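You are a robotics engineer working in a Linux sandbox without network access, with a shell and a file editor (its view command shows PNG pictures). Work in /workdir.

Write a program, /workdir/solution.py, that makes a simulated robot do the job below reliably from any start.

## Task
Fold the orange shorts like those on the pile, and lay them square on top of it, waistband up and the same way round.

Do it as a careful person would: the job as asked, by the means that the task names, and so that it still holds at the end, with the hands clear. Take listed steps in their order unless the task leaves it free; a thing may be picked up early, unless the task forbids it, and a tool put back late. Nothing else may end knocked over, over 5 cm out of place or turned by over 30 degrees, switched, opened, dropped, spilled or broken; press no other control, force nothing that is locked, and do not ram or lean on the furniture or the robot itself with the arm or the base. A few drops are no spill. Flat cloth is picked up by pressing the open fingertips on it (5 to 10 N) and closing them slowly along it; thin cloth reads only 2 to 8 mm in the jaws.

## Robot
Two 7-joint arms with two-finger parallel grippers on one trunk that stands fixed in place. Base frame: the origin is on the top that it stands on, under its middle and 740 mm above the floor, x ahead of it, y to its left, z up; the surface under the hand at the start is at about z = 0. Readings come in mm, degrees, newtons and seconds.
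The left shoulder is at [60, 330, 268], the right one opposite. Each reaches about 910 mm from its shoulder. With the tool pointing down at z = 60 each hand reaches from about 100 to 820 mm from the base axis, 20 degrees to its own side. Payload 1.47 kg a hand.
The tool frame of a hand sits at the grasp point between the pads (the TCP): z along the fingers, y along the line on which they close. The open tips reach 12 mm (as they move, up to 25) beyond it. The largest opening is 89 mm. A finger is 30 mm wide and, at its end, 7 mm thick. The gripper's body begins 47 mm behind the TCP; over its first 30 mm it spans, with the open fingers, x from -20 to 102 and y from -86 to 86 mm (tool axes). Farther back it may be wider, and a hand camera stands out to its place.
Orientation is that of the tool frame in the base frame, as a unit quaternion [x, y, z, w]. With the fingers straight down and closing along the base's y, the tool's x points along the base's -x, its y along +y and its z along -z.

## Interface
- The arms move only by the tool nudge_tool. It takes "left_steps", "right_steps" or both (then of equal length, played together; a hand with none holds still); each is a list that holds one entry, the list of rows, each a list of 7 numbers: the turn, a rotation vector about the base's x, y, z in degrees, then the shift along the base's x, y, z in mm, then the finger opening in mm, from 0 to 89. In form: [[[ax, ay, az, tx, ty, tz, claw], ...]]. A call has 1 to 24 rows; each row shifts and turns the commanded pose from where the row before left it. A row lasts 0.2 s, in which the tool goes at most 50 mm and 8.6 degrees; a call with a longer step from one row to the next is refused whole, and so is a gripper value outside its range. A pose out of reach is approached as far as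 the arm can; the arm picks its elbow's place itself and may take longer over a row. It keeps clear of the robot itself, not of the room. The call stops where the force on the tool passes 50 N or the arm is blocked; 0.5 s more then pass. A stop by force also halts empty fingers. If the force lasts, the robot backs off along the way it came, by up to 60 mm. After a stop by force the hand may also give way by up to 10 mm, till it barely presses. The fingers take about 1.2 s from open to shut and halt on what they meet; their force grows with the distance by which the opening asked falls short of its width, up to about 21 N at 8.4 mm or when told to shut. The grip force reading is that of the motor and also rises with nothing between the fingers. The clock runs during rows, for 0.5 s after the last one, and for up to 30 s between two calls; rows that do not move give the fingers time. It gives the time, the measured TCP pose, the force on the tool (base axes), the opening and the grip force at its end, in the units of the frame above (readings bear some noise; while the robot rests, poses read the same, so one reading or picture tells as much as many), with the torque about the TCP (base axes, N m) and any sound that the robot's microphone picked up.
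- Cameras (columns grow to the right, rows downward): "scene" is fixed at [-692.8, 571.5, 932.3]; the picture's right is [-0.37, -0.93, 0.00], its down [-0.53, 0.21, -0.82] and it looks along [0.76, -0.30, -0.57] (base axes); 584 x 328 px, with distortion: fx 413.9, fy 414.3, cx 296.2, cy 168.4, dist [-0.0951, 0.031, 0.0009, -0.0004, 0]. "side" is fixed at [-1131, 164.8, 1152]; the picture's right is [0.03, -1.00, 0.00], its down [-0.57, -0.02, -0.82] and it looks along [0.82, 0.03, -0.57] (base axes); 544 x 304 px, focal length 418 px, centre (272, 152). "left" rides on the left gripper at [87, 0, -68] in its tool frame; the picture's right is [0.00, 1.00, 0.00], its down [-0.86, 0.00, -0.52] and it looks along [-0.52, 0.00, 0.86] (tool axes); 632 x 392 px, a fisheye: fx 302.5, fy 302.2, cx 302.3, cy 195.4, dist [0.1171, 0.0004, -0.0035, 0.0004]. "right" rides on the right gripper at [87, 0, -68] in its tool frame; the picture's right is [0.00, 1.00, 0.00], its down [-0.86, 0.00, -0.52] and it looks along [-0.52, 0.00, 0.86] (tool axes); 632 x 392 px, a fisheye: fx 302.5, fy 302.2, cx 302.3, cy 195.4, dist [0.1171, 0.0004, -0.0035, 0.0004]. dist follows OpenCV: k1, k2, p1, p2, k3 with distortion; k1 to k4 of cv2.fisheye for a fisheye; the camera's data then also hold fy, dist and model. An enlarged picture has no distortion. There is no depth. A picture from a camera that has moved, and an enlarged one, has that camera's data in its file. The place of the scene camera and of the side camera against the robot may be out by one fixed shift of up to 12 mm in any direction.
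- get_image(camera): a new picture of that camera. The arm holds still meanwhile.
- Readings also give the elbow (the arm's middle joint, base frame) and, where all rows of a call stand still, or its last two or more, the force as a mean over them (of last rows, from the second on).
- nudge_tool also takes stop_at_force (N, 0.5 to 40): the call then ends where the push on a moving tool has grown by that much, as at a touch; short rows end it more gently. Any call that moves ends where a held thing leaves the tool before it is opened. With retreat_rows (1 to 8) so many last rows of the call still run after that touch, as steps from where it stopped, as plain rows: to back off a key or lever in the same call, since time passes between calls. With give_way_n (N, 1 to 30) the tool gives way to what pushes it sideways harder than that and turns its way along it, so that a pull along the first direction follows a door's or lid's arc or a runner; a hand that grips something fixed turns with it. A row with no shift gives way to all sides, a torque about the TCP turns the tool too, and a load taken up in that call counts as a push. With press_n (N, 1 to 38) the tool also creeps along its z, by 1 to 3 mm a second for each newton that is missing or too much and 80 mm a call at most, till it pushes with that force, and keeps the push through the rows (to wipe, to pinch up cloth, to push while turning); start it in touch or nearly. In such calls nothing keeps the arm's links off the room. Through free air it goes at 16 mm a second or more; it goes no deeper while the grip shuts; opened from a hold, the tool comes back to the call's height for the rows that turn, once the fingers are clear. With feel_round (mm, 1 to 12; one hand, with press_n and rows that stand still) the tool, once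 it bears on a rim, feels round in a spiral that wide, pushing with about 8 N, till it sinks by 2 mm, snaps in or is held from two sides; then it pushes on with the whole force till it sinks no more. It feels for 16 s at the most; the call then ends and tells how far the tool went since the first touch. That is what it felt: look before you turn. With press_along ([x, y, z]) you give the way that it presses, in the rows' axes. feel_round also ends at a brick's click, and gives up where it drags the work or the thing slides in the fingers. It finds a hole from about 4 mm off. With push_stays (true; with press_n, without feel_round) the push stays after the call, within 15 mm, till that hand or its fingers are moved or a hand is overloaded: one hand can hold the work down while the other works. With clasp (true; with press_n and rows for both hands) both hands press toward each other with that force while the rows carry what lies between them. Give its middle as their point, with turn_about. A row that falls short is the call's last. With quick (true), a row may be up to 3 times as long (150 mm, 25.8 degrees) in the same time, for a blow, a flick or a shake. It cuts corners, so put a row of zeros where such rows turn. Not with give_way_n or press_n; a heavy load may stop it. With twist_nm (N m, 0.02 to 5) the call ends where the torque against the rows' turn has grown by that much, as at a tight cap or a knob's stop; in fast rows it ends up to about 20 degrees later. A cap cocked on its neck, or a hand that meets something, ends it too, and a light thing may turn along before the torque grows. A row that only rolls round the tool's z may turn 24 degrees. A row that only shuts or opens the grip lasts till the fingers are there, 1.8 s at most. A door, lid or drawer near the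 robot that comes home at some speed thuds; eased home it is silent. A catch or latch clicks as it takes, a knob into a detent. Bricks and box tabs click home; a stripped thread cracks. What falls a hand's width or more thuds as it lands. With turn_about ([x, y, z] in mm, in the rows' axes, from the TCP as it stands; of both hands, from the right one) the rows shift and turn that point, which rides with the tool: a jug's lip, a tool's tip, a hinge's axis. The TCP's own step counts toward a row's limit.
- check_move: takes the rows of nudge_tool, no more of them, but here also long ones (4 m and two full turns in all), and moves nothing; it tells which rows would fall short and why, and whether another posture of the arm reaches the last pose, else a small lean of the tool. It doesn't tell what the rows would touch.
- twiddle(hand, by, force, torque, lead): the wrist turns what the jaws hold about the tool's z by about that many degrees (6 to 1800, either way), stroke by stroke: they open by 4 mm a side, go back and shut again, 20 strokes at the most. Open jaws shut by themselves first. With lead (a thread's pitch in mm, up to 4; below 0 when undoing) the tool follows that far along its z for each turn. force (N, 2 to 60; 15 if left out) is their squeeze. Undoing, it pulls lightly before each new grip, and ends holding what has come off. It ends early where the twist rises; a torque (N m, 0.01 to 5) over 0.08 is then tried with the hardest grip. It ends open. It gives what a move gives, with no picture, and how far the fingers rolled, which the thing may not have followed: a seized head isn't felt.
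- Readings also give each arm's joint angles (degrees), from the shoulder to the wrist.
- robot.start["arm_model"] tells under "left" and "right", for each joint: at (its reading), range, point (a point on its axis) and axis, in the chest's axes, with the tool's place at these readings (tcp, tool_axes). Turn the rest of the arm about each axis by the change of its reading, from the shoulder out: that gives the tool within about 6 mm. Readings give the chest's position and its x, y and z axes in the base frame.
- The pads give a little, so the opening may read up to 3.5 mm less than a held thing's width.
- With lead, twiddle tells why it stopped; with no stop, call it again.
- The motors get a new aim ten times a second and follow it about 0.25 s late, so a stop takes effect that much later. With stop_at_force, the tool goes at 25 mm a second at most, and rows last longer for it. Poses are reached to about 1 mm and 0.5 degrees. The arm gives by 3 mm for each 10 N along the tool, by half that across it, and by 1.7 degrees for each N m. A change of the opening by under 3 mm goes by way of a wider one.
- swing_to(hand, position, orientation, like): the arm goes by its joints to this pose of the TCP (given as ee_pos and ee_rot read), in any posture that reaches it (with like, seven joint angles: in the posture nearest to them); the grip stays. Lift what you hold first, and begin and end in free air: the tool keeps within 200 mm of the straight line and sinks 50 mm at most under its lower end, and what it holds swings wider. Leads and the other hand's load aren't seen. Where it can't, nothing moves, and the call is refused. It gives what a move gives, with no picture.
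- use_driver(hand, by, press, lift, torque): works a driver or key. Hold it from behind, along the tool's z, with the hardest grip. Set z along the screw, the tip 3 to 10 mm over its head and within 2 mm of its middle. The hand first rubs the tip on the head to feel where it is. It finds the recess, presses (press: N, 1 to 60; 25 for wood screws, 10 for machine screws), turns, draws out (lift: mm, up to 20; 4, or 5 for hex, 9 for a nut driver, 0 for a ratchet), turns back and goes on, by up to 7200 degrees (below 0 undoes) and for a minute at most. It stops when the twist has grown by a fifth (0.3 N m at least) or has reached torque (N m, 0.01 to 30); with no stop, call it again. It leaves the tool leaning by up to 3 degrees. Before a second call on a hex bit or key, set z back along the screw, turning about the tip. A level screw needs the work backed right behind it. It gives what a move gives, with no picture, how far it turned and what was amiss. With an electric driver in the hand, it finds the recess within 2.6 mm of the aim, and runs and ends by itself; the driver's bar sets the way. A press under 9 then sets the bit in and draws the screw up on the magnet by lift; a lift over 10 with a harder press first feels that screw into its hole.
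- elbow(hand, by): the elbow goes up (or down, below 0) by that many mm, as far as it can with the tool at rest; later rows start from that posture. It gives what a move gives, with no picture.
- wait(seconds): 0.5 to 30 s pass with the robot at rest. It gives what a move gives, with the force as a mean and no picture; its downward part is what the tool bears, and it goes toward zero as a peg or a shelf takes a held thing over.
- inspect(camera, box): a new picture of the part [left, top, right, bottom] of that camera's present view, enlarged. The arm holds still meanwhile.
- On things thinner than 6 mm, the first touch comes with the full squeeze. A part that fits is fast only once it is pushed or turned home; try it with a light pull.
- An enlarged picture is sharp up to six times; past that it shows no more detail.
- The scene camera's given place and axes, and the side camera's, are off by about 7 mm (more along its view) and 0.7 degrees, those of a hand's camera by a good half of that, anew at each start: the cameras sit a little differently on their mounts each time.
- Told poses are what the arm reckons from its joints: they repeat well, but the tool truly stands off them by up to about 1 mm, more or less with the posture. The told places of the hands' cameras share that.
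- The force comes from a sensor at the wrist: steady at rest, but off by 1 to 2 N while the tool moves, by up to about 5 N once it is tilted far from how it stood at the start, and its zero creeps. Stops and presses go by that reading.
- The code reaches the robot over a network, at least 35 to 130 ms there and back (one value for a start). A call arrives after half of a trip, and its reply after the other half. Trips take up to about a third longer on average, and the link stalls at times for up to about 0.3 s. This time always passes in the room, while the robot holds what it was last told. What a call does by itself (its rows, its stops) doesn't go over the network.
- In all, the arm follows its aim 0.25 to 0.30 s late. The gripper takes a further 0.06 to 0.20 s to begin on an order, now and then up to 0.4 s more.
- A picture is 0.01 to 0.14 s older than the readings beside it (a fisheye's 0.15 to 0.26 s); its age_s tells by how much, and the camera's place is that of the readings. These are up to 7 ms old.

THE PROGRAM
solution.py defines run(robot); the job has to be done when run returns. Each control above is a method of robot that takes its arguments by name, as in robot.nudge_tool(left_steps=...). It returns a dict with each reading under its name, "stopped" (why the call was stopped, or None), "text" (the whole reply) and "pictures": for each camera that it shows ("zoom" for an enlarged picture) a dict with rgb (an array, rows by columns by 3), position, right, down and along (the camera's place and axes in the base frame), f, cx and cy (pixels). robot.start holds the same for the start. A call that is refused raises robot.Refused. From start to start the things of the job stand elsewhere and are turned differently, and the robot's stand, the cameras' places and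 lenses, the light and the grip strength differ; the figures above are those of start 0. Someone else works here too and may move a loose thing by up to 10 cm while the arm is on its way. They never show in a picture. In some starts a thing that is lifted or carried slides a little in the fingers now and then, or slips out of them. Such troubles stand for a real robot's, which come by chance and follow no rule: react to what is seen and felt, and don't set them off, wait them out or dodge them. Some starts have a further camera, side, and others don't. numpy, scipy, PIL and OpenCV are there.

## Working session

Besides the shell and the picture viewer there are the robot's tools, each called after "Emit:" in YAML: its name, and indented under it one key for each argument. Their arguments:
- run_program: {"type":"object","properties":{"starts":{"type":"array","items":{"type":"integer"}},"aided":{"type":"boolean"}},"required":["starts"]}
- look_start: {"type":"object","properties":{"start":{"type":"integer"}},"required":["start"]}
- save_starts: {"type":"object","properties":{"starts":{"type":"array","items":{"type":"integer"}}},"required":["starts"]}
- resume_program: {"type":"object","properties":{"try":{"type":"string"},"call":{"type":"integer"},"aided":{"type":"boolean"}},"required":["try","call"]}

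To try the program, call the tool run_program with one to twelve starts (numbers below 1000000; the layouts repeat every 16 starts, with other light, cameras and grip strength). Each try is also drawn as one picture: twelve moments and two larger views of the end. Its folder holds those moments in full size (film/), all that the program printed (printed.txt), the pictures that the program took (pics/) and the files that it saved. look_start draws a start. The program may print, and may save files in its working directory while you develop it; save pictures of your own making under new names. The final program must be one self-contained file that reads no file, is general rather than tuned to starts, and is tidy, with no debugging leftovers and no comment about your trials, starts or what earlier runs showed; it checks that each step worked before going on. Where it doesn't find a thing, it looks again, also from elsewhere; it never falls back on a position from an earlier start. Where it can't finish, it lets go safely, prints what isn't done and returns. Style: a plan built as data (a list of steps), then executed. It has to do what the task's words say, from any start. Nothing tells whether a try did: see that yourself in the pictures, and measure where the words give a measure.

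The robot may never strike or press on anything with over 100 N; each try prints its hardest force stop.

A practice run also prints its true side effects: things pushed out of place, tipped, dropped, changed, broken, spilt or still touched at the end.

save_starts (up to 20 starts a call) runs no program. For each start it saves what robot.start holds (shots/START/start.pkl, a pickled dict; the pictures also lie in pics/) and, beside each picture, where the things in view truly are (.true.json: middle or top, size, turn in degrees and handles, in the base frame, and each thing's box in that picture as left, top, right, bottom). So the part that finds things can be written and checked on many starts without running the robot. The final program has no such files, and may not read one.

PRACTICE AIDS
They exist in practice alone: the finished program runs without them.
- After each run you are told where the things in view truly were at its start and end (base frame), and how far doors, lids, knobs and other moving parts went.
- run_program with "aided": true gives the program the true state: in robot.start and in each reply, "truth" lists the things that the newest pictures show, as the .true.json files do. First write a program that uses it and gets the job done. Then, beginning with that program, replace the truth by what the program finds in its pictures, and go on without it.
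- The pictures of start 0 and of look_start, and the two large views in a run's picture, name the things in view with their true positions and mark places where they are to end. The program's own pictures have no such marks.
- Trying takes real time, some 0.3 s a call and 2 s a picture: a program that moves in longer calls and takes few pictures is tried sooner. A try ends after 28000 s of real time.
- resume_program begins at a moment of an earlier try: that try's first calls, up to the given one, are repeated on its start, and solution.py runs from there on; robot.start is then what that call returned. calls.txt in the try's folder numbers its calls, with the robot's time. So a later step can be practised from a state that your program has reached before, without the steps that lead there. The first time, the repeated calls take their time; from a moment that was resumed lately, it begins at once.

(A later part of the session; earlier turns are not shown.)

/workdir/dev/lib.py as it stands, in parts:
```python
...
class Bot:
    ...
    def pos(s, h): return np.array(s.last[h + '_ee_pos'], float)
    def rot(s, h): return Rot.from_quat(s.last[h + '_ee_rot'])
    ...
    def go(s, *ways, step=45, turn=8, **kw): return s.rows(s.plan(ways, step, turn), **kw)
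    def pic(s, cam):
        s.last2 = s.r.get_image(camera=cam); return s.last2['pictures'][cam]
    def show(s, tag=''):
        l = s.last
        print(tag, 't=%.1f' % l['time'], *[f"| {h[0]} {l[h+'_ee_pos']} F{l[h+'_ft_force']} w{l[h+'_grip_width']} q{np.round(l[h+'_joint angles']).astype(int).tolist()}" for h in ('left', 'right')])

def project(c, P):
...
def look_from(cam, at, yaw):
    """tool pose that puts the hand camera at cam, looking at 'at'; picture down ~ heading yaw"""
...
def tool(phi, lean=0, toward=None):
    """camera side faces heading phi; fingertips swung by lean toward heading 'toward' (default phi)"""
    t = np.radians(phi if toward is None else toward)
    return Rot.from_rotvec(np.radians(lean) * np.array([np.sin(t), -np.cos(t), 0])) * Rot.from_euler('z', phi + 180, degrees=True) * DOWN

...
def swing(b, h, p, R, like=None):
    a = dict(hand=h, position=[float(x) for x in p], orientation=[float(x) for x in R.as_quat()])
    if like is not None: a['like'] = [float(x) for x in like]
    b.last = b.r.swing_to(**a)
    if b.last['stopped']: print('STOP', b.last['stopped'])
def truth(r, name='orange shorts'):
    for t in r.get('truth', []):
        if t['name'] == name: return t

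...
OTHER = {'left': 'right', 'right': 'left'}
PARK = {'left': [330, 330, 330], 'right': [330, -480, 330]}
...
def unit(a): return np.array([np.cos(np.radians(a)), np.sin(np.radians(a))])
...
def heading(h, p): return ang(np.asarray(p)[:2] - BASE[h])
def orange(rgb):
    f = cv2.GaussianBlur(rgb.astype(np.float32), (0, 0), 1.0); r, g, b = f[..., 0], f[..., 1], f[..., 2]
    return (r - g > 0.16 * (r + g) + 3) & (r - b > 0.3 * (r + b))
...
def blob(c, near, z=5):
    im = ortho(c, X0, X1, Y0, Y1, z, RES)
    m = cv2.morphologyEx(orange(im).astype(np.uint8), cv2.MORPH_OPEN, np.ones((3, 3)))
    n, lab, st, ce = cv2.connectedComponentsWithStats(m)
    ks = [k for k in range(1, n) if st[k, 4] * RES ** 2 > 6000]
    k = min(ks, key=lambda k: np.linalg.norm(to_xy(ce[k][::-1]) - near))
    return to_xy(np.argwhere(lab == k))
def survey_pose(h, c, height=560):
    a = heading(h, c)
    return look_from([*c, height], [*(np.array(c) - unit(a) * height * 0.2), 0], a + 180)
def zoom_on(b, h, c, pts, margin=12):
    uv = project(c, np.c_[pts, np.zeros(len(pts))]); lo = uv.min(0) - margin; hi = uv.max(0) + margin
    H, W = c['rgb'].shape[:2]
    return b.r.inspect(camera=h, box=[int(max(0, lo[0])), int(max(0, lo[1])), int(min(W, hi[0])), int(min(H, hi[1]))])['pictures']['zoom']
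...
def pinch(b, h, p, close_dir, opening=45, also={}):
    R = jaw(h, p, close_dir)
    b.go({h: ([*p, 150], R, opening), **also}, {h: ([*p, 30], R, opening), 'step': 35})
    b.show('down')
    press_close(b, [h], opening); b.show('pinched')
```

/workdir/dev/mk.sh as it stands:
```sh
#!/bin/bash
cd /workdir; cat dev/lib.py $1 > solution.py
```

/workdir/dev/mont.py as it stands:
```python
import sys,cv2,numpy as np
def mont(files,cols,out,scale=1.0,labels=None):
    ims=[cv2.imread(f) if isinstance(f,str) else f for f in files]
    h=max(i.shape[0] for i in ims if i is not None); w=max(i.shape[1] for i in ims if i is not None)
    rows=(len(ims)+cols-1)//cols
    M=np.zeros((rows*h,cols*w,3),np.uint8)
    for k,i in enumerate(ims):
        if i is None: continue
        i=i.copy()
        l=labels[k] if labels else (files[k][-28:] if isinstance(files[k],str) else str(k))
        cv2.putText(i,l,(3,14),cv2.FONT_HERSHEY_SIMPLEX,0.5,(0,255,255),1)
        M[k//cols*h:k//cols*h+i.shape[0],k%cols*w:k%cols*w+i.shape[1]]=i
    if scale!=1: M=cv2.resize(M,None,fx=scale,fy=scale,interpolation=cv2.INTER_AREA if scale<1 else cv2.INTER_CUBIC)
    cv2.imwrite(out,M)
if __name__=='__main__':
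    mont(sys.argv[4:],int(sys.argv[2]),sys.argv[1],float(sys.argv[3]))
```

Emit:
run_program:
  starts: [0,1,4]
  aided: true

```text
start 0: the program ran to its end; ended at 53 s after 23 calls; force stops 0; side effects: none; picture: runs/006_start0/film.png
truly, at the start (base frame, mm): orange shorts middle [103.0, 160.0, 27.0], its own corners (two of the hem, then the upper outer ends) [[103.0, 207.0, 2.0], [101.0, 107.0, 1.0], [94.0, 103.0, 32.0], [47.0, 115.0, 2.0]], the middle of its top edge [113.0, 78.0, 28.0], 27% lying open; blue plug middle [499.0, 581.0, 7.0], turned -90.0 degrees; blue t-shirt middle [340.0, 260.0, 29.0], its own corners (two of the hem, then the upper outer ends) [[442.0, 212.0, 2.0], [343.0, 324.0, 1.0], [343.0, 303.0, 20.0], [376.0, 181.0, 1.0]], the middle of its top edge [272.0, 283.0, 5.0], 21% lying open
truly, at the end (base frame, mm): orange shorts middle [374.0, -94.0, 15.0], its own corners (two of the hem, then the upper outer ends) [[334.0, 107.0, 2.0], [286.0, -230.0, 1.0], [442.0, -247.0, 8.0], [342.0, -106.0, 52.0]], the middle of its top edge [449.0, -174.0, 49.0], 47% lying open; blue t-shirt middle [340.0, 260.0, 29.0], its own corners (two of the hem, then the upper outer ends) [[442.0, 212.0, 2.0], [343.0, 324.0, 1.0], [343.0, 303.0, 20.0], [376.0, 181.0, 1.0]], the middle of its top edge [272.0, 283.0, 5.0], 21% lying open; blue plug middle [499.0, 581.0, 7.0], turned -90.0 degrees
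]
 t=33.6 | l [380.5, 400.1, 329.7] F[0.1, 0.1, -0.3] w88.8 q[31, -36, -31, 127, -18, 85, 6] | r [327.3, -196.4, 466.6] F[0.1, 0.4, -0.2] w49.5 q[9, -46, 8, 120, 9, 86, -9]
### laid1 sim 33.6 real 143 {'name': 'orange shorts', 'centre': [407.0, -174.0, 13.0], 'corners': [[263.0, -308.0, 19.0], [394.0, -357.0, 20.0], [546.0, -42.0, 10.0], [391.0, 4.0, 3.0]], 'top_z': 51.0, 'own_corners': [[399.0, -20.0, 2.0], [276.0, -261.0, 1.0], [324.0, -260.0, 28.0], [421.0, -61.0, 37.0]], 'lies_open': 0.49, 'neck': [374.0, -164.0, 21.0]}
down t=37.3 | l [454.9, 1.6, 30.6] F[0.0, 0.2, -0.1] w44.7 q[51, 26, -11, 118, 8, 36, 20] | r [330.2, -481.1, 329.4] F[-0.1, -0.3, 0.3] w49.5 q[-6, -35, -17, 130, -10, 84, -19]
pinched t=41.1 | l [456.2, -0.7, 28.6] F[0.3, -1.6, 7.0] w8.4 q[50, 27, -11, 118, 8, 36, 19] | r [330.2, -481.1, 329.5] F[-0.2, 0.0, 0.4] w49.5 q[-6, -35, -17, 130, -10, 84, -19]
### pinch2 sim 41.1 real 169 {'name': 'orange shorts', 'centre': [407.0, -174.0, 13.0], 'corners': [[263.0, -308.0, 19.0], [394.0, -357.0, 20.0], [546.0, -42.0, 10.0], [391.0, 4.0, 3.0]], 'top_z': 51.0, 'own_corners': [[399.0, -20.0, 2.0], [276.0, -261.0, 1.0], [324.0, -260.0, 28.0], [421.0, -61.0, 37.0]], 'lies_open': 0.49, 'neck': [374.0, -164.0, 21.0]}
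 t=44.8 | l [378.4, -202.9, 438.2] F[-0.1, 0.1, -1.4] w4.8 q[61, 39, -2, 28, -1, 105, 25] | r [330.1, -481.3, 329.5] F[-0.5, 0.3, -0.1] w49.5 q[-6, -35, -17, 130, -10, 84, -19]
### lifted sim 44.8 real 201 {'name': 'orange shorts', 'centre': [386.0, -204.0, 213.0], 'corners': [[280.0, -164.0, 285.0], [326.0, -263.0, 224.0], [446.0, -246.0, 106.0], [433.0, -129.0, 64.0]], 'top_z': 435.0, 'own_corners': [[361.0, -178.0, 372.0], [330.0, -209.0, 21.0], [410.0, -229.0, 52.0], [314.0, -242.0, 232.0]], 'lies_open': 0.17, 'neck': [395.0, -261.0, 139.0]}
 t=48.4 | l [380.1, 81.0, 49.6] F[0.1, -0.4, -0.1] w4.8 q[44, 7, -6, 142, 1, 31, -23] | r [330.3, -480.9, 329.4] F[-0.3, -0.2, 0.4] w49.5 q[-6, -35, -17, 130, -10, 84, -19]
 t=52.9 | l [330.2, 331.4, 329.4] F[0.0, 0.1, -0.1] w50.1 q[23, -44, -15, 135, -11, 87, 12] | r [327.0, -196.0, 466.2] F[-0.1, 0.2, 0.0] w49.5 q[9, -45, 8, 120, 10, 86, -9]
### laid2 sim 52.9 real 238 {'name': 'orange shorts', 'centre': [374.0, -94.0, 15.0], 'corners': [[289.0, 82.0, 12.0], [310.0, -279.0, 11.0], [488.0, -199.0, 15.0], [364.0, 120.0, 22.0]], 'top_z': 57.0, 'own_corners': [[334.0, 107.0, 2.0], [286.0, -230.0, 1.0], [442.0, -247.0, 8.0], [342.0, -106.0, 52.0]], 'lies_open': 0.47, 'neck': [449.0, -174.0, 49.0]}

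start 1: the program ran to its end; ended at 54 s after 23 calls; force stops 0; side effects: none; picture: runs/006_start1/film.png
truly, at the start (base frame, mm): orange shorts middle [101.0, 160.0, 33.0], its own corners (two of the hem, then the upper outer ends) [[142.0, 154.0, 1.0], [124.0, 235.0, 2.0], [73.0, 198.0, 1.0], [75.0, 157.0, 1.0]], the middle of its top edge [1.0, 145.0, 6.0], 25% lying open; blue t-shirt middle [340.0, 260.0, 29.0], its own corners (two of the hem, then the upper outer ends) [[442.0, 212.0, 2.0], [343.0, 324.0, 1.0], [343.0, 303.0, 20.0], [376.0, 181.0, 1.0]], the middle of its top edge [272.0, 283.0, 5.0], 21% lying open; blue plug middle [499.0, 581.0, 7.0], turned -90.0 degrees
truly, at the end (base frame, mm): orange shorts middle [388.0, -134.0, 17.0], its own corners (two of the hem, then the upper outer ends) [[401.0, -199.0, 1.0], [385.0, 109.0, 11.0], [293.0, -101.0, 5.0], [362.0, -241.0, 1.0]], the middle of its top edge [287.0, -225.0, 6.0], 51% lying open; blue t-shirt middle [340.0, 260.0, 29.0], its own corners (two of the hem, then the upper outer ends) [[442.0, 212.0, 2.0], [343.0, 324.0, 1.0], [343.0, 303.0, 20.0], [376.0, 181.0, 1.0]], the middle of its top edge [272.0, 283.0, 5.0], 21% lying open; blue plug middle [499.0, 581.0, 7.0], turned -90.0 degrees
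=32.8 | l [379.5, 399.8, 330.0] F[-0.2, -0.1, -0.1] w88.8 q[31, -36, -31, 127, -18, 85, 6] | r [327.0, -196.7, 466.7] F[0.0, -0.2, -0.1] w49.2 q[-32, -55, 23, 118, 32, 96, -33]
### laid1 sim 32.8 real 153 {'name': 'orange shorts', 'centre': [362.0, -235.0, 14.0], 'corners': [[268.0, -360.0, 12.0], [417.0, -347.0, 14.0], [494.0, -193.0, 2.0], [340.0, -84.0, 26.0]], 'top_z': 41.0, 'own_corners': [[358.0, -258.0, 2.0], [407.0, -64.0, 15.0], [360.0, -92.0, 10.0], [320.0, -231.0, 1.0]], 'lies_open': 0.44, 'neck': [283.0, -175.0, 3.0]}
down t=36.9 | l [401.8, -70.9, 30.2] F[0.1, -0.1, 0.1] w45.1 q[56, 28, -6, 115, 5, 37, 18] | r [330.1, -479.7, 330.0] F[0.0, 0.2, 0.0] w49.2 q[-50, -35, 15, 130, 9, 84, -39]
pinched t=41.3 | l [402.4, -72.4, 27.2] F[-0.2, -1.4, 5.6] w2.9 q[56, 28, -6, 115, 5, 36, 18] | r [330.1, -479.7, 330.0] F[-0.1, 0.0, -0.3] w49.2 q[-50, -35, 15, 130, 9, 84, -39]
### pinch2 sim 41.3 real 183 {'name': 'orange shorts', 'centre': [362.0, -235.0, 14.0], 'corners': [[268.0, -360.0, 12.0], [417.0, -347.0, 14.0], [494.0, -193.0, 2.0], [340.0, -84.0, 26.0]], 'top_z': 41.0, 'own_corners': [[358.0, -258.0, 2.0], [407.0, -64.0, 15.0], [360.0, -92.0, 10.0], [320.0, -231.0, 1.0]], 'lies_open': 0.44, 'neck': [283.0, -175.0, 3.0]}
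 t=44.5 | l [378.8, -201.0, 436.0] F[0.0, -0.2, -1.4] w2.9 q[60, 42, 0, 21, -1, 108, 18] | r [330.1, -479.8, 330.0] F[-0.4, 0.2, 0.2] w49.2 q[-50, -35, 15, 130, 9, 84, -39]
### lifted sim 44.5 real 208 {'name': 'orange shorts', 'centre': [384.0, -214.0, 160.0], 'corners': [[330.0, -275.0, 44.0], [498.0, -275.0, 29.0], [469.0, -167.0, 312.0], [271.0, -128.0, 140.0]], 'top_z': 438.0, 'own_corners': [[398.0, -207.0, 2.0], [381.0, -203.0, 420.0], [271.0, -128.0, 140.0], [363.0, -246.0, 1.0]], 'lies_open': 0.22, 'neck': [299.0, -189.0, 54.0]}
 t=48.2 | l [380.8, 81.1, 50.2] F[-0.2, -0.3, -0.2] w2.9 q[45, 7, -7, 142, 1, 31, -23] | r [330.1, -479.7, 330.0] F[-0.1, 0.4, -0.2] w49.2 q[-50, -35, 15, 130, 9, 84, -39]
 t=53.4 | l [329.8, 329.7, 329.7] F[0.3, -0.1, -0.2] w49.9 q[22, -43, -15, 135, -10, 87, 12] | r [327.0, -197.0, 466.8] F[0.0, 0.0, -0.6] w49.2 q[-32, -54, 23, 118, 32, 97, -33]
### laid2 sim 53.4 real 244 {'name': 'orange shorts', 'centre': [388.0, -134.0, 17.0], 'corners': [[347.0, 90.0, 15.0], [330.0, -280.0, 20.0], [513.0, -241.0, 13.0], [396.0, 104.0, 9.0]], 'top_z': 48.0, 'own_corners': [[401.0, -199.0, 1.0], [385.0, 109.0, 11.0], [293.0, -101.0, 5.0], [362.0, -241.0, 1.0]], 'lies_open': 0.51, 'neck': [287.0, -225.0, 6.0]}

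start 4: the program ran to its end; ended at 61 s after 23 calls; force stops 0; side effects: none; picture: runs/006_start4/film.png
truly, at the start (base frame, mm): orange shorts middle [45.0, 150.0, 33.0], its own corners (two of the hem, then the upper outer ends) [[4.0, 156.0, 1.0], [22.0, 75.0, 2.0], [73.0, 112.0, 1.0], [71.0, 153.0, 1.0]], the middle of its top edge [145.0, 165.0, 6.0], 25% lying open; blue plug middle [449.0, 581.0, 7.0], turned -90.0 degrees; blue t-shirt middle [290.0, 260.0, 29.0], its own corners (two of the hem, then the upper outer ends) [[392.0, 212.0, 2.0], [293.0, 324.0, 1.0], [293.0, 303.0, 20.0], [326.0, 181.0, 1.0]], the middle of its top edge [222.0, 283.0, 5.0], 21% lying open
truly, at the end (base frame, mm): orange shorts middle [382.0, -84.0, 13.0], its own corners (two of the hem, then the upper outer ends) [[324.0, 43.0, 37.0], [379.0, -305.0, 13.0], [401.0, -177.0, 1.0], [341.0, -8.0, 1.0]], the middle of its top edge [342.0, -66.0, 2.0], 44% lying open; blue t-shirt middle [290.0, 260.0, 29.0], its own corners (two of the hem, then the upper outer ends) [[392.0, 212.0, 2.0], [293.0, 324.0, 1.0], [293.0, 303.0, 20.0], [326.0, 181.0, 1.0]], the middle of its top edge [222.0, 283.0, 5.0], 21% lying open; blue plug middle [449.0, 581.0, 7.0], turned -90.0 degrees
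2]
 t=34.0 | l [379.9, 399.6, 329.8] F[0.3, 0.1, 0.1] w88.8 q[31, -36, -31, 127, -18, 85, 6] | r [328.1, -195.4, 467.0] F[0.2, 0.7, -0.2] w50.4 q[9, -45, 8, 120, 10, 86, -10]
### laid1 sim 34.0 real 150 {'name': 'orange shorts', 'centre': [371.0, -169.0, 18.0], 'corners': [[257.0, -15.0, 12.0], [276.0, -355.0, 23.0], [390.0, -357.0, 3.0], [450.0, -28.0, 14.0]], 'top_z': 56.0, 'own_corners': [[358.0, -47.0, 1.0], [276.0, -351.0, 12.0], [452.0, -208.0, 2.0], [436.0, -36.0, 2.0]], 'lies_open': 0.49, 'neck': [479.0, -144.0, 11.0]}
down t=39.2 | l [286.6, -19.8, 31.0] F[0.2, 0.1, 1.9] w45.6 q[85, 14, -26, 140, 12, 29, -95] | r [329.9, -480.4, 330.7] F[-0.3, 0.1, 0.0] w50.4 q[-7, -35, -16, 130, -9, 84, -20]
pinched t=48.0 | l [288.0, -21.2, 30.9] F[0.7, 0.0, 7.6] w7.6 q[84, 14, -26, 140, 12, 28, -95] | r [329.9, -480.4, 330.7] F[-0.1, 0.0, 0.3] w50.4 q[-7, -35, -16, 130, -9, 84, -20]
### pinch2 sim 48.0 real 222 {'name': 'orange shorts', 'centre': [371.0, -169.0, 18.0], 'corners': [[257.0, -15.0, 12.0], [276.0, -355.0, 23.0], [390.0, -357.0, 3.0], [450.0, -28.0, 14.0]], 'top_z': 56.0, 'own_corners': [[358.0, -47.0, 1.0], [276.0, -351.0, 12.0], [452.0, -208.0, 2.0], [436.0, -36.0, 2.0]], 'lies_open': 0.49, 'neck': [479.0, -144.0, 11.0]}
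 t=51.9 | l [377.8, -199.4, 436.7] F[-0.1, 0.1, -0.9] w6.0 q[64, 42, -27, 24, 25, 109, -56] | r [329.9, -480.5, 330.7] F[-0.1, 0.2, 0.0] w50.4 q[-7, -35, -16, 130, -9, 84, -20]
### lifted sim 51.9 real 248 {'name': 'orange shorts', 'centre': [384.0, -216.0, 231.0], 'corners': [[323.0, -179.0, 271.0], [342.0, -321.0, 149.0], [458.0, -267.0, 49.0], [433.0, -120.0, 286.0]], 'top_z': 442.0, 'own_corners': [[356.0, -176.0, 343.0], [413.0, -298.0, 21.0], [385.0, -183.0, 95.0], [418.0, -118.0, 286.0]], 'lies_open': 0.17, 'neck': [416.0, -157.0, 188.0]}
 t=55.8 | l [380.2, 81.0, 49.7] F[0.2, -0.4, 0.5] w6.0 q[76, 9, -38, 142, 11, 31, -30] | r [329.9, -480.4, 330.7] F[0.1, 0.1, 0.0] w50.4 q[-7, -35, -16, 130, -9, 84, -20]
 t=60.5 | l [330.5, 330.2, 330.2] F[0.0, -0.1, 0.1] w50.0 q[44, -49, -27, 134, -20, 91, 24] | r [327.5, -196.0, 466.1] F[0.1, 0.6, -0.6] w50.4 q[9, -46, 8, 120, 10, 86, -10]
### laid2 sim 60.5 real 277 {'name': 'orange shorts', 'centre': [382.0, -84.0, 13.0], 'corners': [[302.0, 69.0, 11.0], [379.0, -305.0, 13.0], [482.0, -269.0, 5.0], [408.0, 103.0, 34.0]], 'top_z': 52.0, 'own_corners': [[324.0, 43.0, 37.0], [379.0, -305.0, 13.0], [401.0, -177.0, 1.0], [341.0, -8.0, 1.0]], 'lies_open': 0.44, 'neck': [342.0, -66.0, 2.0]}
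```

```bash
cd /workdir; ls runs; grep -h '###' runs/00[678]*/printed.txt | cut -c1-40
```

```text
002_start1
003_start0
004_start1
005_start1
006_start0
006_start1
006_start4
### heap sim 11.4 real 12 {'name': 'oran
### pinch1 sim 19.0 real 49 {'name': 'or
### lifted sim 23.8 real 95 {'name': 'or
### laid1 sim 33.6 real 143 {'name': 'or
### pinch2 sim 41.1 real 169 {'name': 'o
### lifted sim 44.8 real 201 {'name': 'o
### laid2 sim 52.9 real 238 {'name': 'or
### heap sim 9.3 real 11 {'name': 'orang
### pinch1 sim 20.9 real 71 {'name': 'or
### lifted sim 24.9 real 102 {'name': 'o
### laid1 sim 32.8 real 153 {'name': 'or
### pinch2 sim 41.3 real 183 {'name': 'o
### lifted sim 44.5 real 208 {'name': 'o
### laid2 sim 53.4 real 244 {'name': 'or
### heap sim 9.4 real 11 {'name': 'orang
### pinch1 sim 21.8 real 74 {'name': 'or
### lifted sim 25.7 real 102 {'name': 'o
### laid1 sim 34.0 real 150 {'name': 'or
### pinch2 sim 48.0 real 222 {'name': 'o
### lifted sim 51.9 real 248 {'name': 'o
### laid2 sim 60.5 real 277 {'name': 'or
```

```bash
cd /workdir; ls runs/006_start0/pics | grep png | tr '\n' ' '; python3 dev/mont.py dev/m1.png 3 0.9 runs/006_start*/pics/*zoom.png
```

```text
000_left.png 000_right.png 000_scene.png 000_side.png 005_right.png 006_zoom.png 012_side.png 013_scene.png 017_right.png 018_zoom.png 023_side.png 024_scene.png 028_right.png 029_zoom.png 
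```

View /workdir/dev/m1.png

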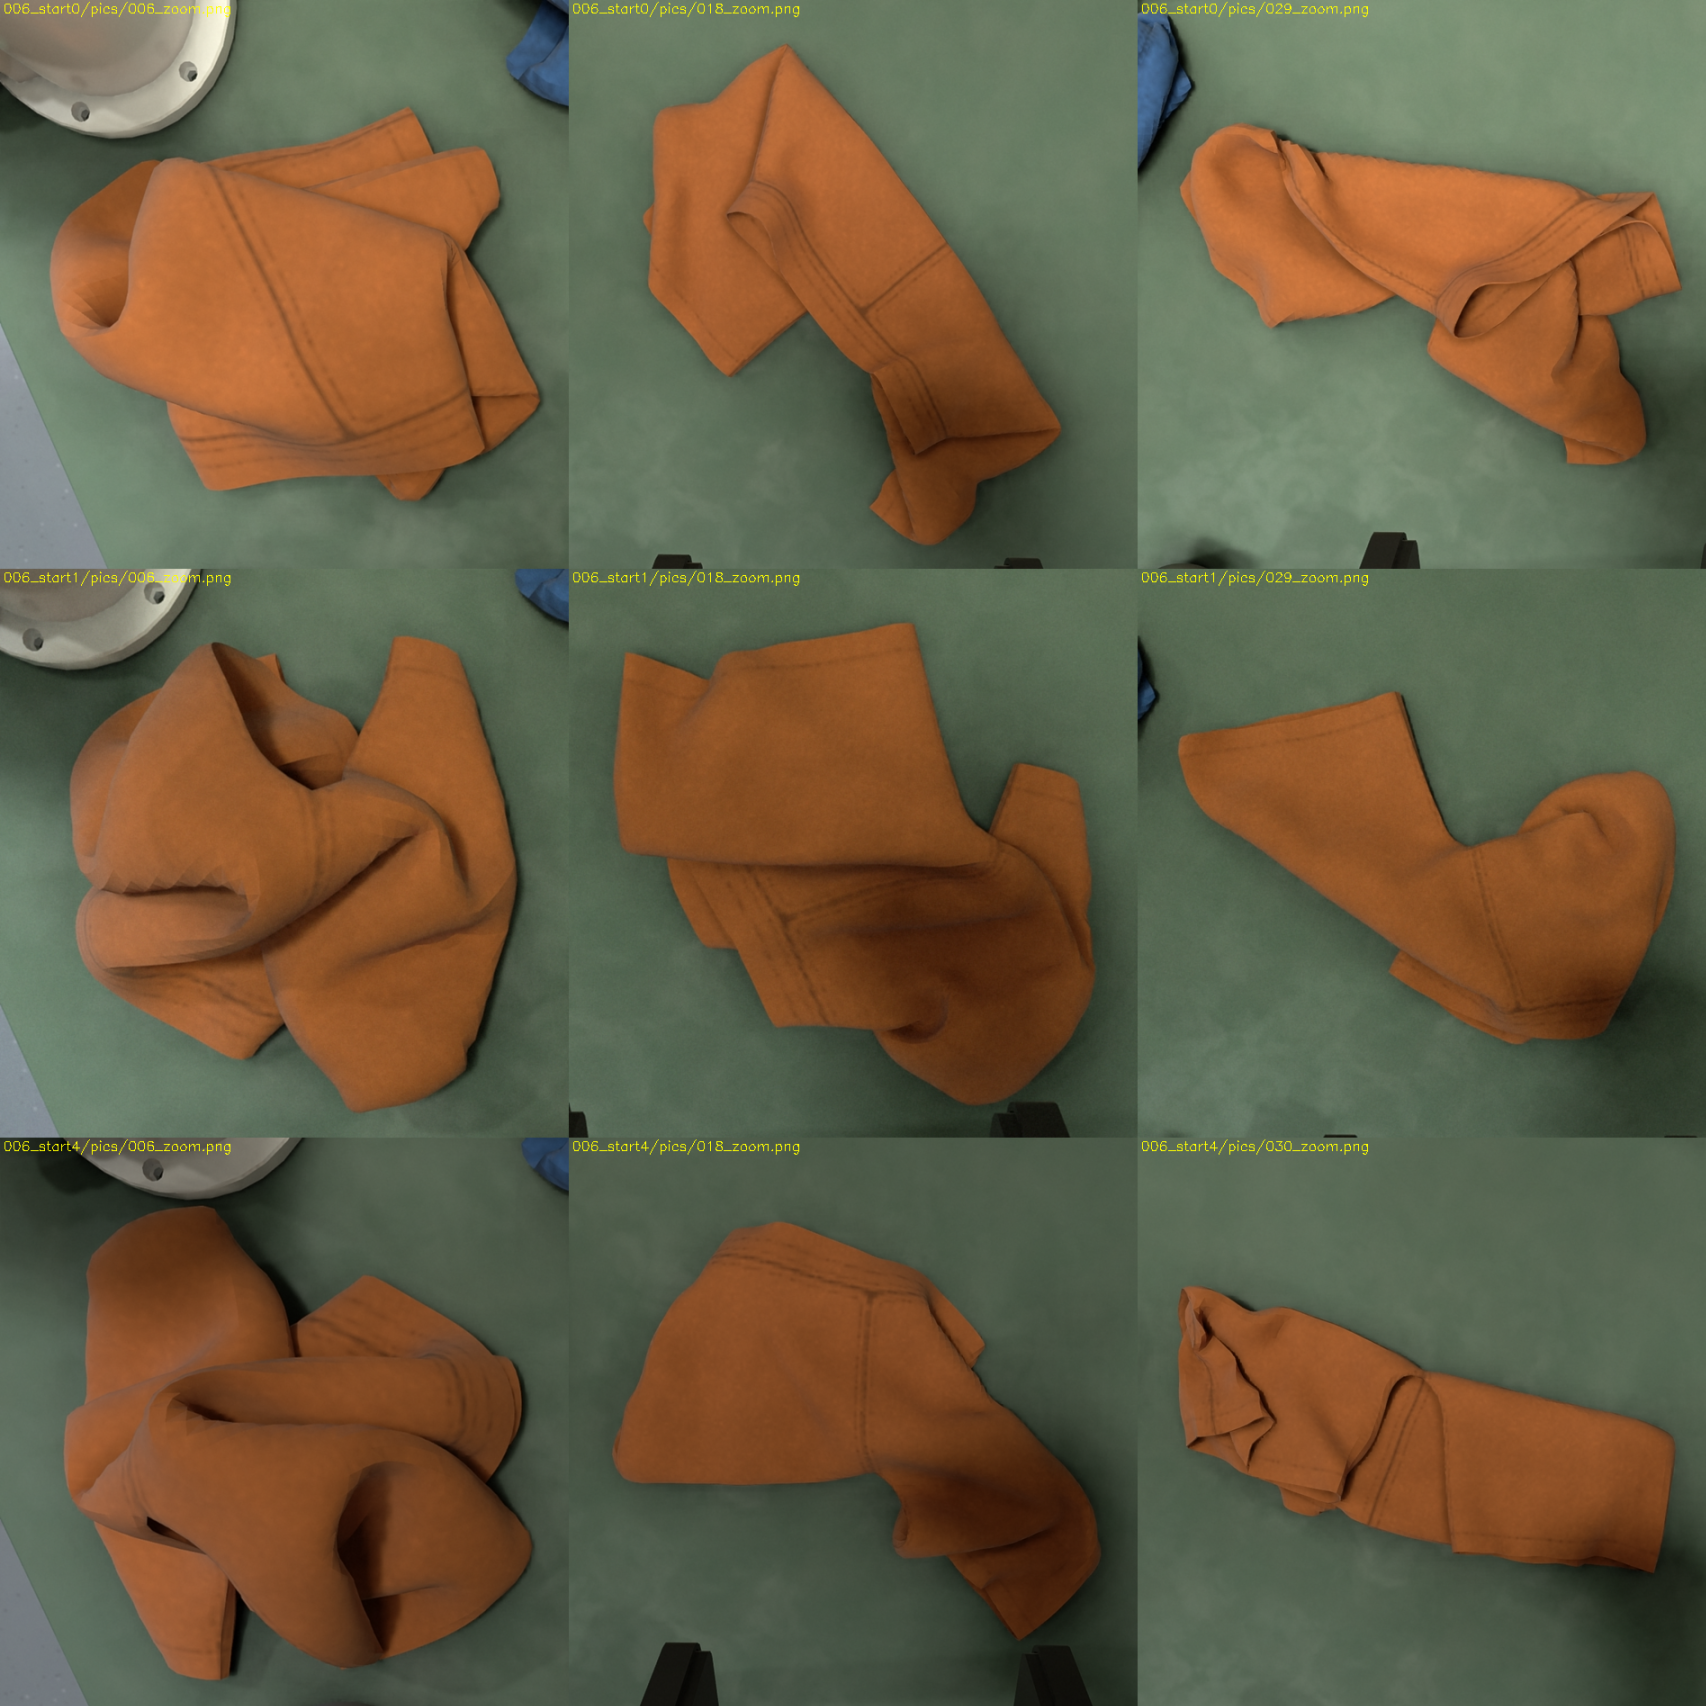

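```bash
cd /workdir; python3 dev/mont.py dev/m1.png 4 0.85 $(ls runs/006_start*/pics/*{side,scene}.png | grep -v /000_ | sort)
```

```text
(no output)
```

View /workdir/dev/m1.png

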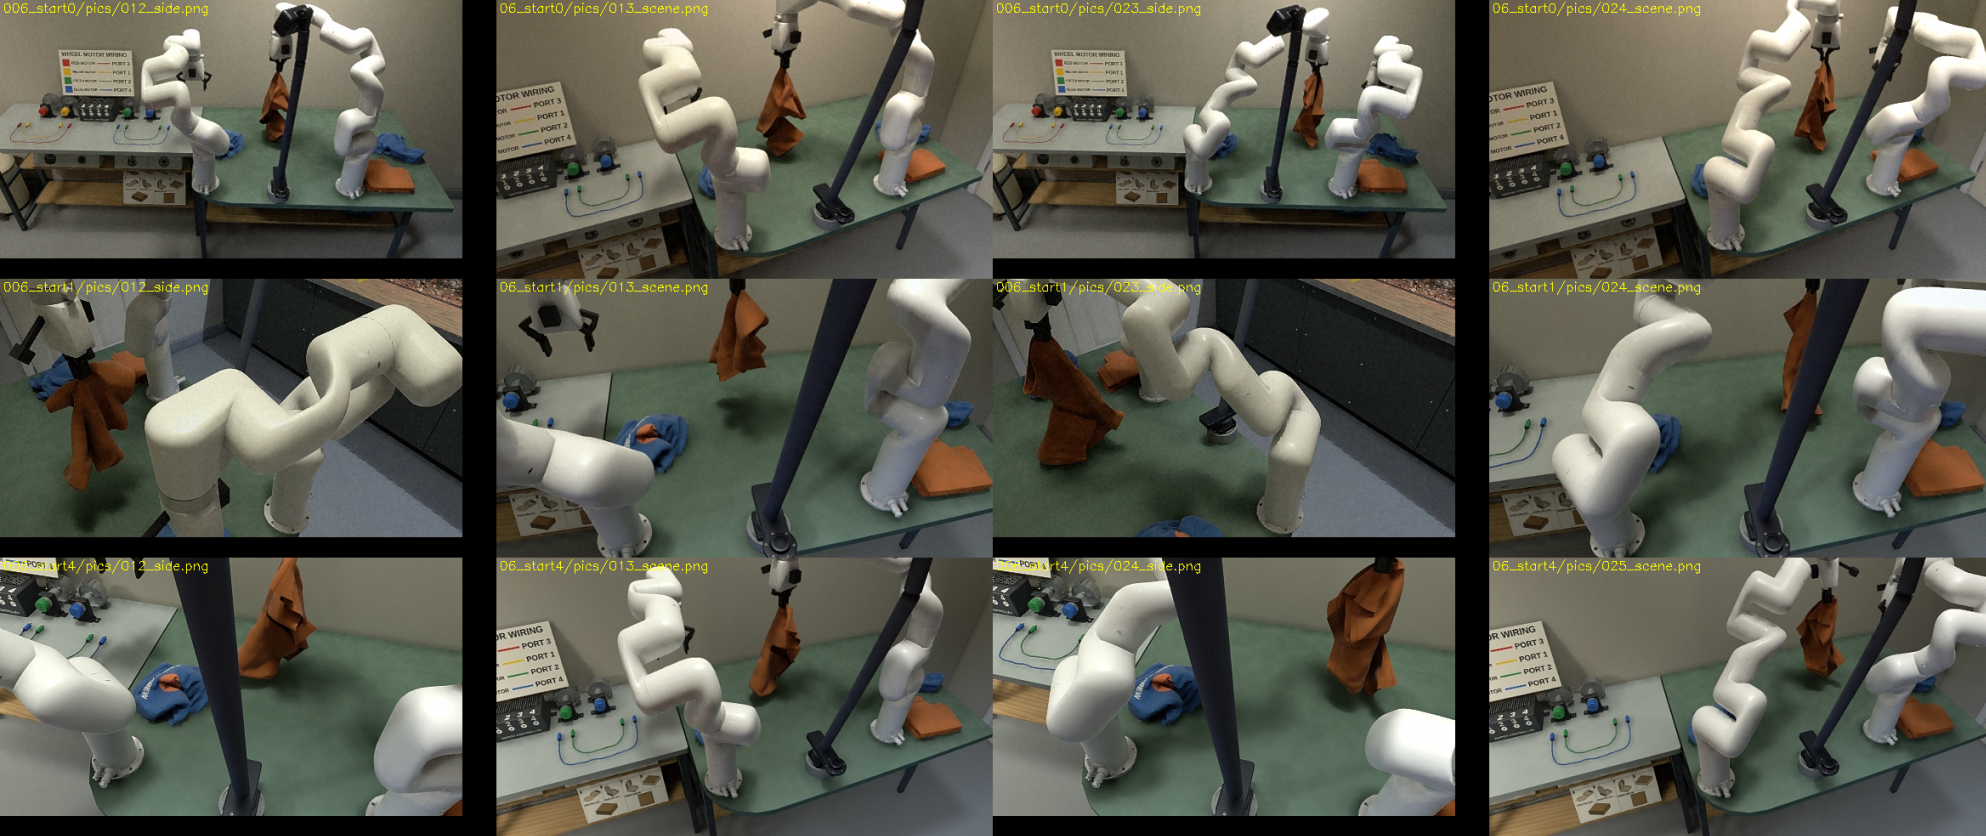

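```bash
cd /workdir; cat >> dev/lib.py <<'E'

from scipy import ndimage
def hull_tip(views, top):
    st = 5.
    g = np.stack(np.meshgrid(np.arange(-170, 171, st) + top[0], np.arange(-170, 171, st) + top[1], np.arange(70, top[2] - 40, st), indexing='ij'), -1)
    P = g.reshape(-1, 3); idx = np.arange(len(P)); seen = np.zeros(len(P), int)
    for c in views:
        m = cv2.dilate(orange(c['rgb']).astype(np.uint8), np.ones((5, 5))); H, W = m.shape
        uv = np.rint(project(c, P[idx])).astype(int)
        ins = (uv[:, 0] >= 0) & (uv[:, 0] < W) & (uv[:, 1] >= 0) & (uv[:, 1] < H)
        hit = np.zeros(len(idx), bool); hit[ins] = m[uv[ins, 1], uv[ins, 0]] > 0
        seen[idx[hit]] += 1; idx = idx[hit | ~ins]
    V = np.zeros(len(P), bool); V[idx] = True; V &= seen >= len(views); V = V.reshape(g.shape[:3])
    lab, n = ndimage.label(V, np.ones((3, 3, 3)))
    if not n: return None
    Q = g[lab == 1 + np.argmax(np.bincount(lab.ravel())[1:])]
    low = Q[np.argmin(Q[:, 2])]
    for _ in range(2):
        s = (Q[:, 2] < low[2] + 22) & (np.linalg.norm(Q[:, :2] - low[:2], axis=1) < 40); low = np.r_[Q[s, :2].mean(0), low[2]]
    return low
def tip_of(b, h): return b.pos(h) + b.rot(h).apply([0, 0, 20])
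def side_view(h, at, da, dist=330, z=400):
    a = heading(h, at) + da
    return look_from([*(np.array(at[:2]) - unit(a) * dist), z], [at[0], at[1], z - 130], a + 180)
HANG = {'right': np.array([440., -230, 640]), 'left': np.array([470., 90, 640])}
def hang_pose(h): return HANG[h], tool(heading(h, HANG[h]), 60)
def take_lowest(b, h):
    o = OTHER[h]; top = tip_of(b, o); views = []
    for da in (-28, 28, 0):
        b.go({h: (*side_view(h, top, da), 89)}); views.append(b.pic(h))
    tip = hull_tip(views, top); print('tip', tip, 'top', top, truth(b.last2)['own_corners'] if truth(b.last2) else None); b.show()
    a = heading(h, tip); u = np.r_[unit(a), 0]; R = tool(a, 85); g = tip + [0, 0, 22]
    b.go({h: (g - u * 130, R, 89)}, {h: (g + u * 0, R, 89), 'step': 35}); b.pic(h)
    b.go({h: (None, None, 0)}); b.show('closed')
    return np.linalg.norm(top - g)
E
cat > dev/e1.py <<'E'
def run(robot):
    b = Bot(robot); t0=time.time()
    def T(s):
        t=truth(b.last2) or {}; print('###',s,'sim %.1f real %.0f'%(b.last['time'],time.time()-t0), t.get('own_corners'),t.get('neck'),t.get('lies_open'))
    swing(b,'right',[380,-330,330],tool(0),[0,0,0,90,0,90,0]); b.show()
    swing(b,'left',[380,400,330],tool(0),[0,0,0,90,0,90,0]); b.show()
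    b.go({'right':survey_pose('right',[200,80],450)}); b.show()
    c=b.pic('right'); pts=blob(c,[100,150],15); T('heap')
    d=unit(-20); p=pts[np.argmax(pts@d)]-d*15
    pinch(b,'right',p,-20); T('pinch1')
    b.go({'right':([p[0]+30,p[1]-30,380],None)},{'right':hang_pose('right')},step=45); b.show()
    L=take_lowest(b,'left'); T('took1')
    b.go({'left':([470,-50,480],tool(-40,70)),'right':([430,-280,560],None)}); b.show()
    b.go({'right':(None,None,89)},{'right':([330,-400,520],tool(0,60)),'left':hang_pose('left')}); b.show()
    L=take_lowest(b,'right'); T('took2'); print('L',L)
    w=L*0.45; y=-165
    b.go({'left':([400,y+w,480],tool(-60,45)),'right':([400,y-w+30,400],tool(45,45))},{'left':([260,y+w,430],tool(-90,30)),'right':([260,y-w,430],tool(90,30))},step=35); b.show()
    b.pic('side'); b.pic('scene'); T('stretched')
    b.go({'left':([220,y+w,350],None),'right':([220,y-w,350],None)},{'left':([400,y+w,150],None),'right':([400,y-w,150],None)},{'left':([570,y+w,45],None),'right':([570,y-w,45],None)},step=40); b.show()
    b.go({'left':(None,None,50),'right':(None,None,50)},{'left':([570,y+w+50,130],None),'right':([570,y-w-50,130],None)},{'left':(PARK['left'],tool(0)),'right':survey_pose('right',[400,-170])}); b.show()
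    c=b.pic('right'); pts=blob(c,[380,-170]); zoom_on(b,'right',c,pts); T('laid')
E
dev/mk.sh dev/e1.py
```

```text
(no output)
```

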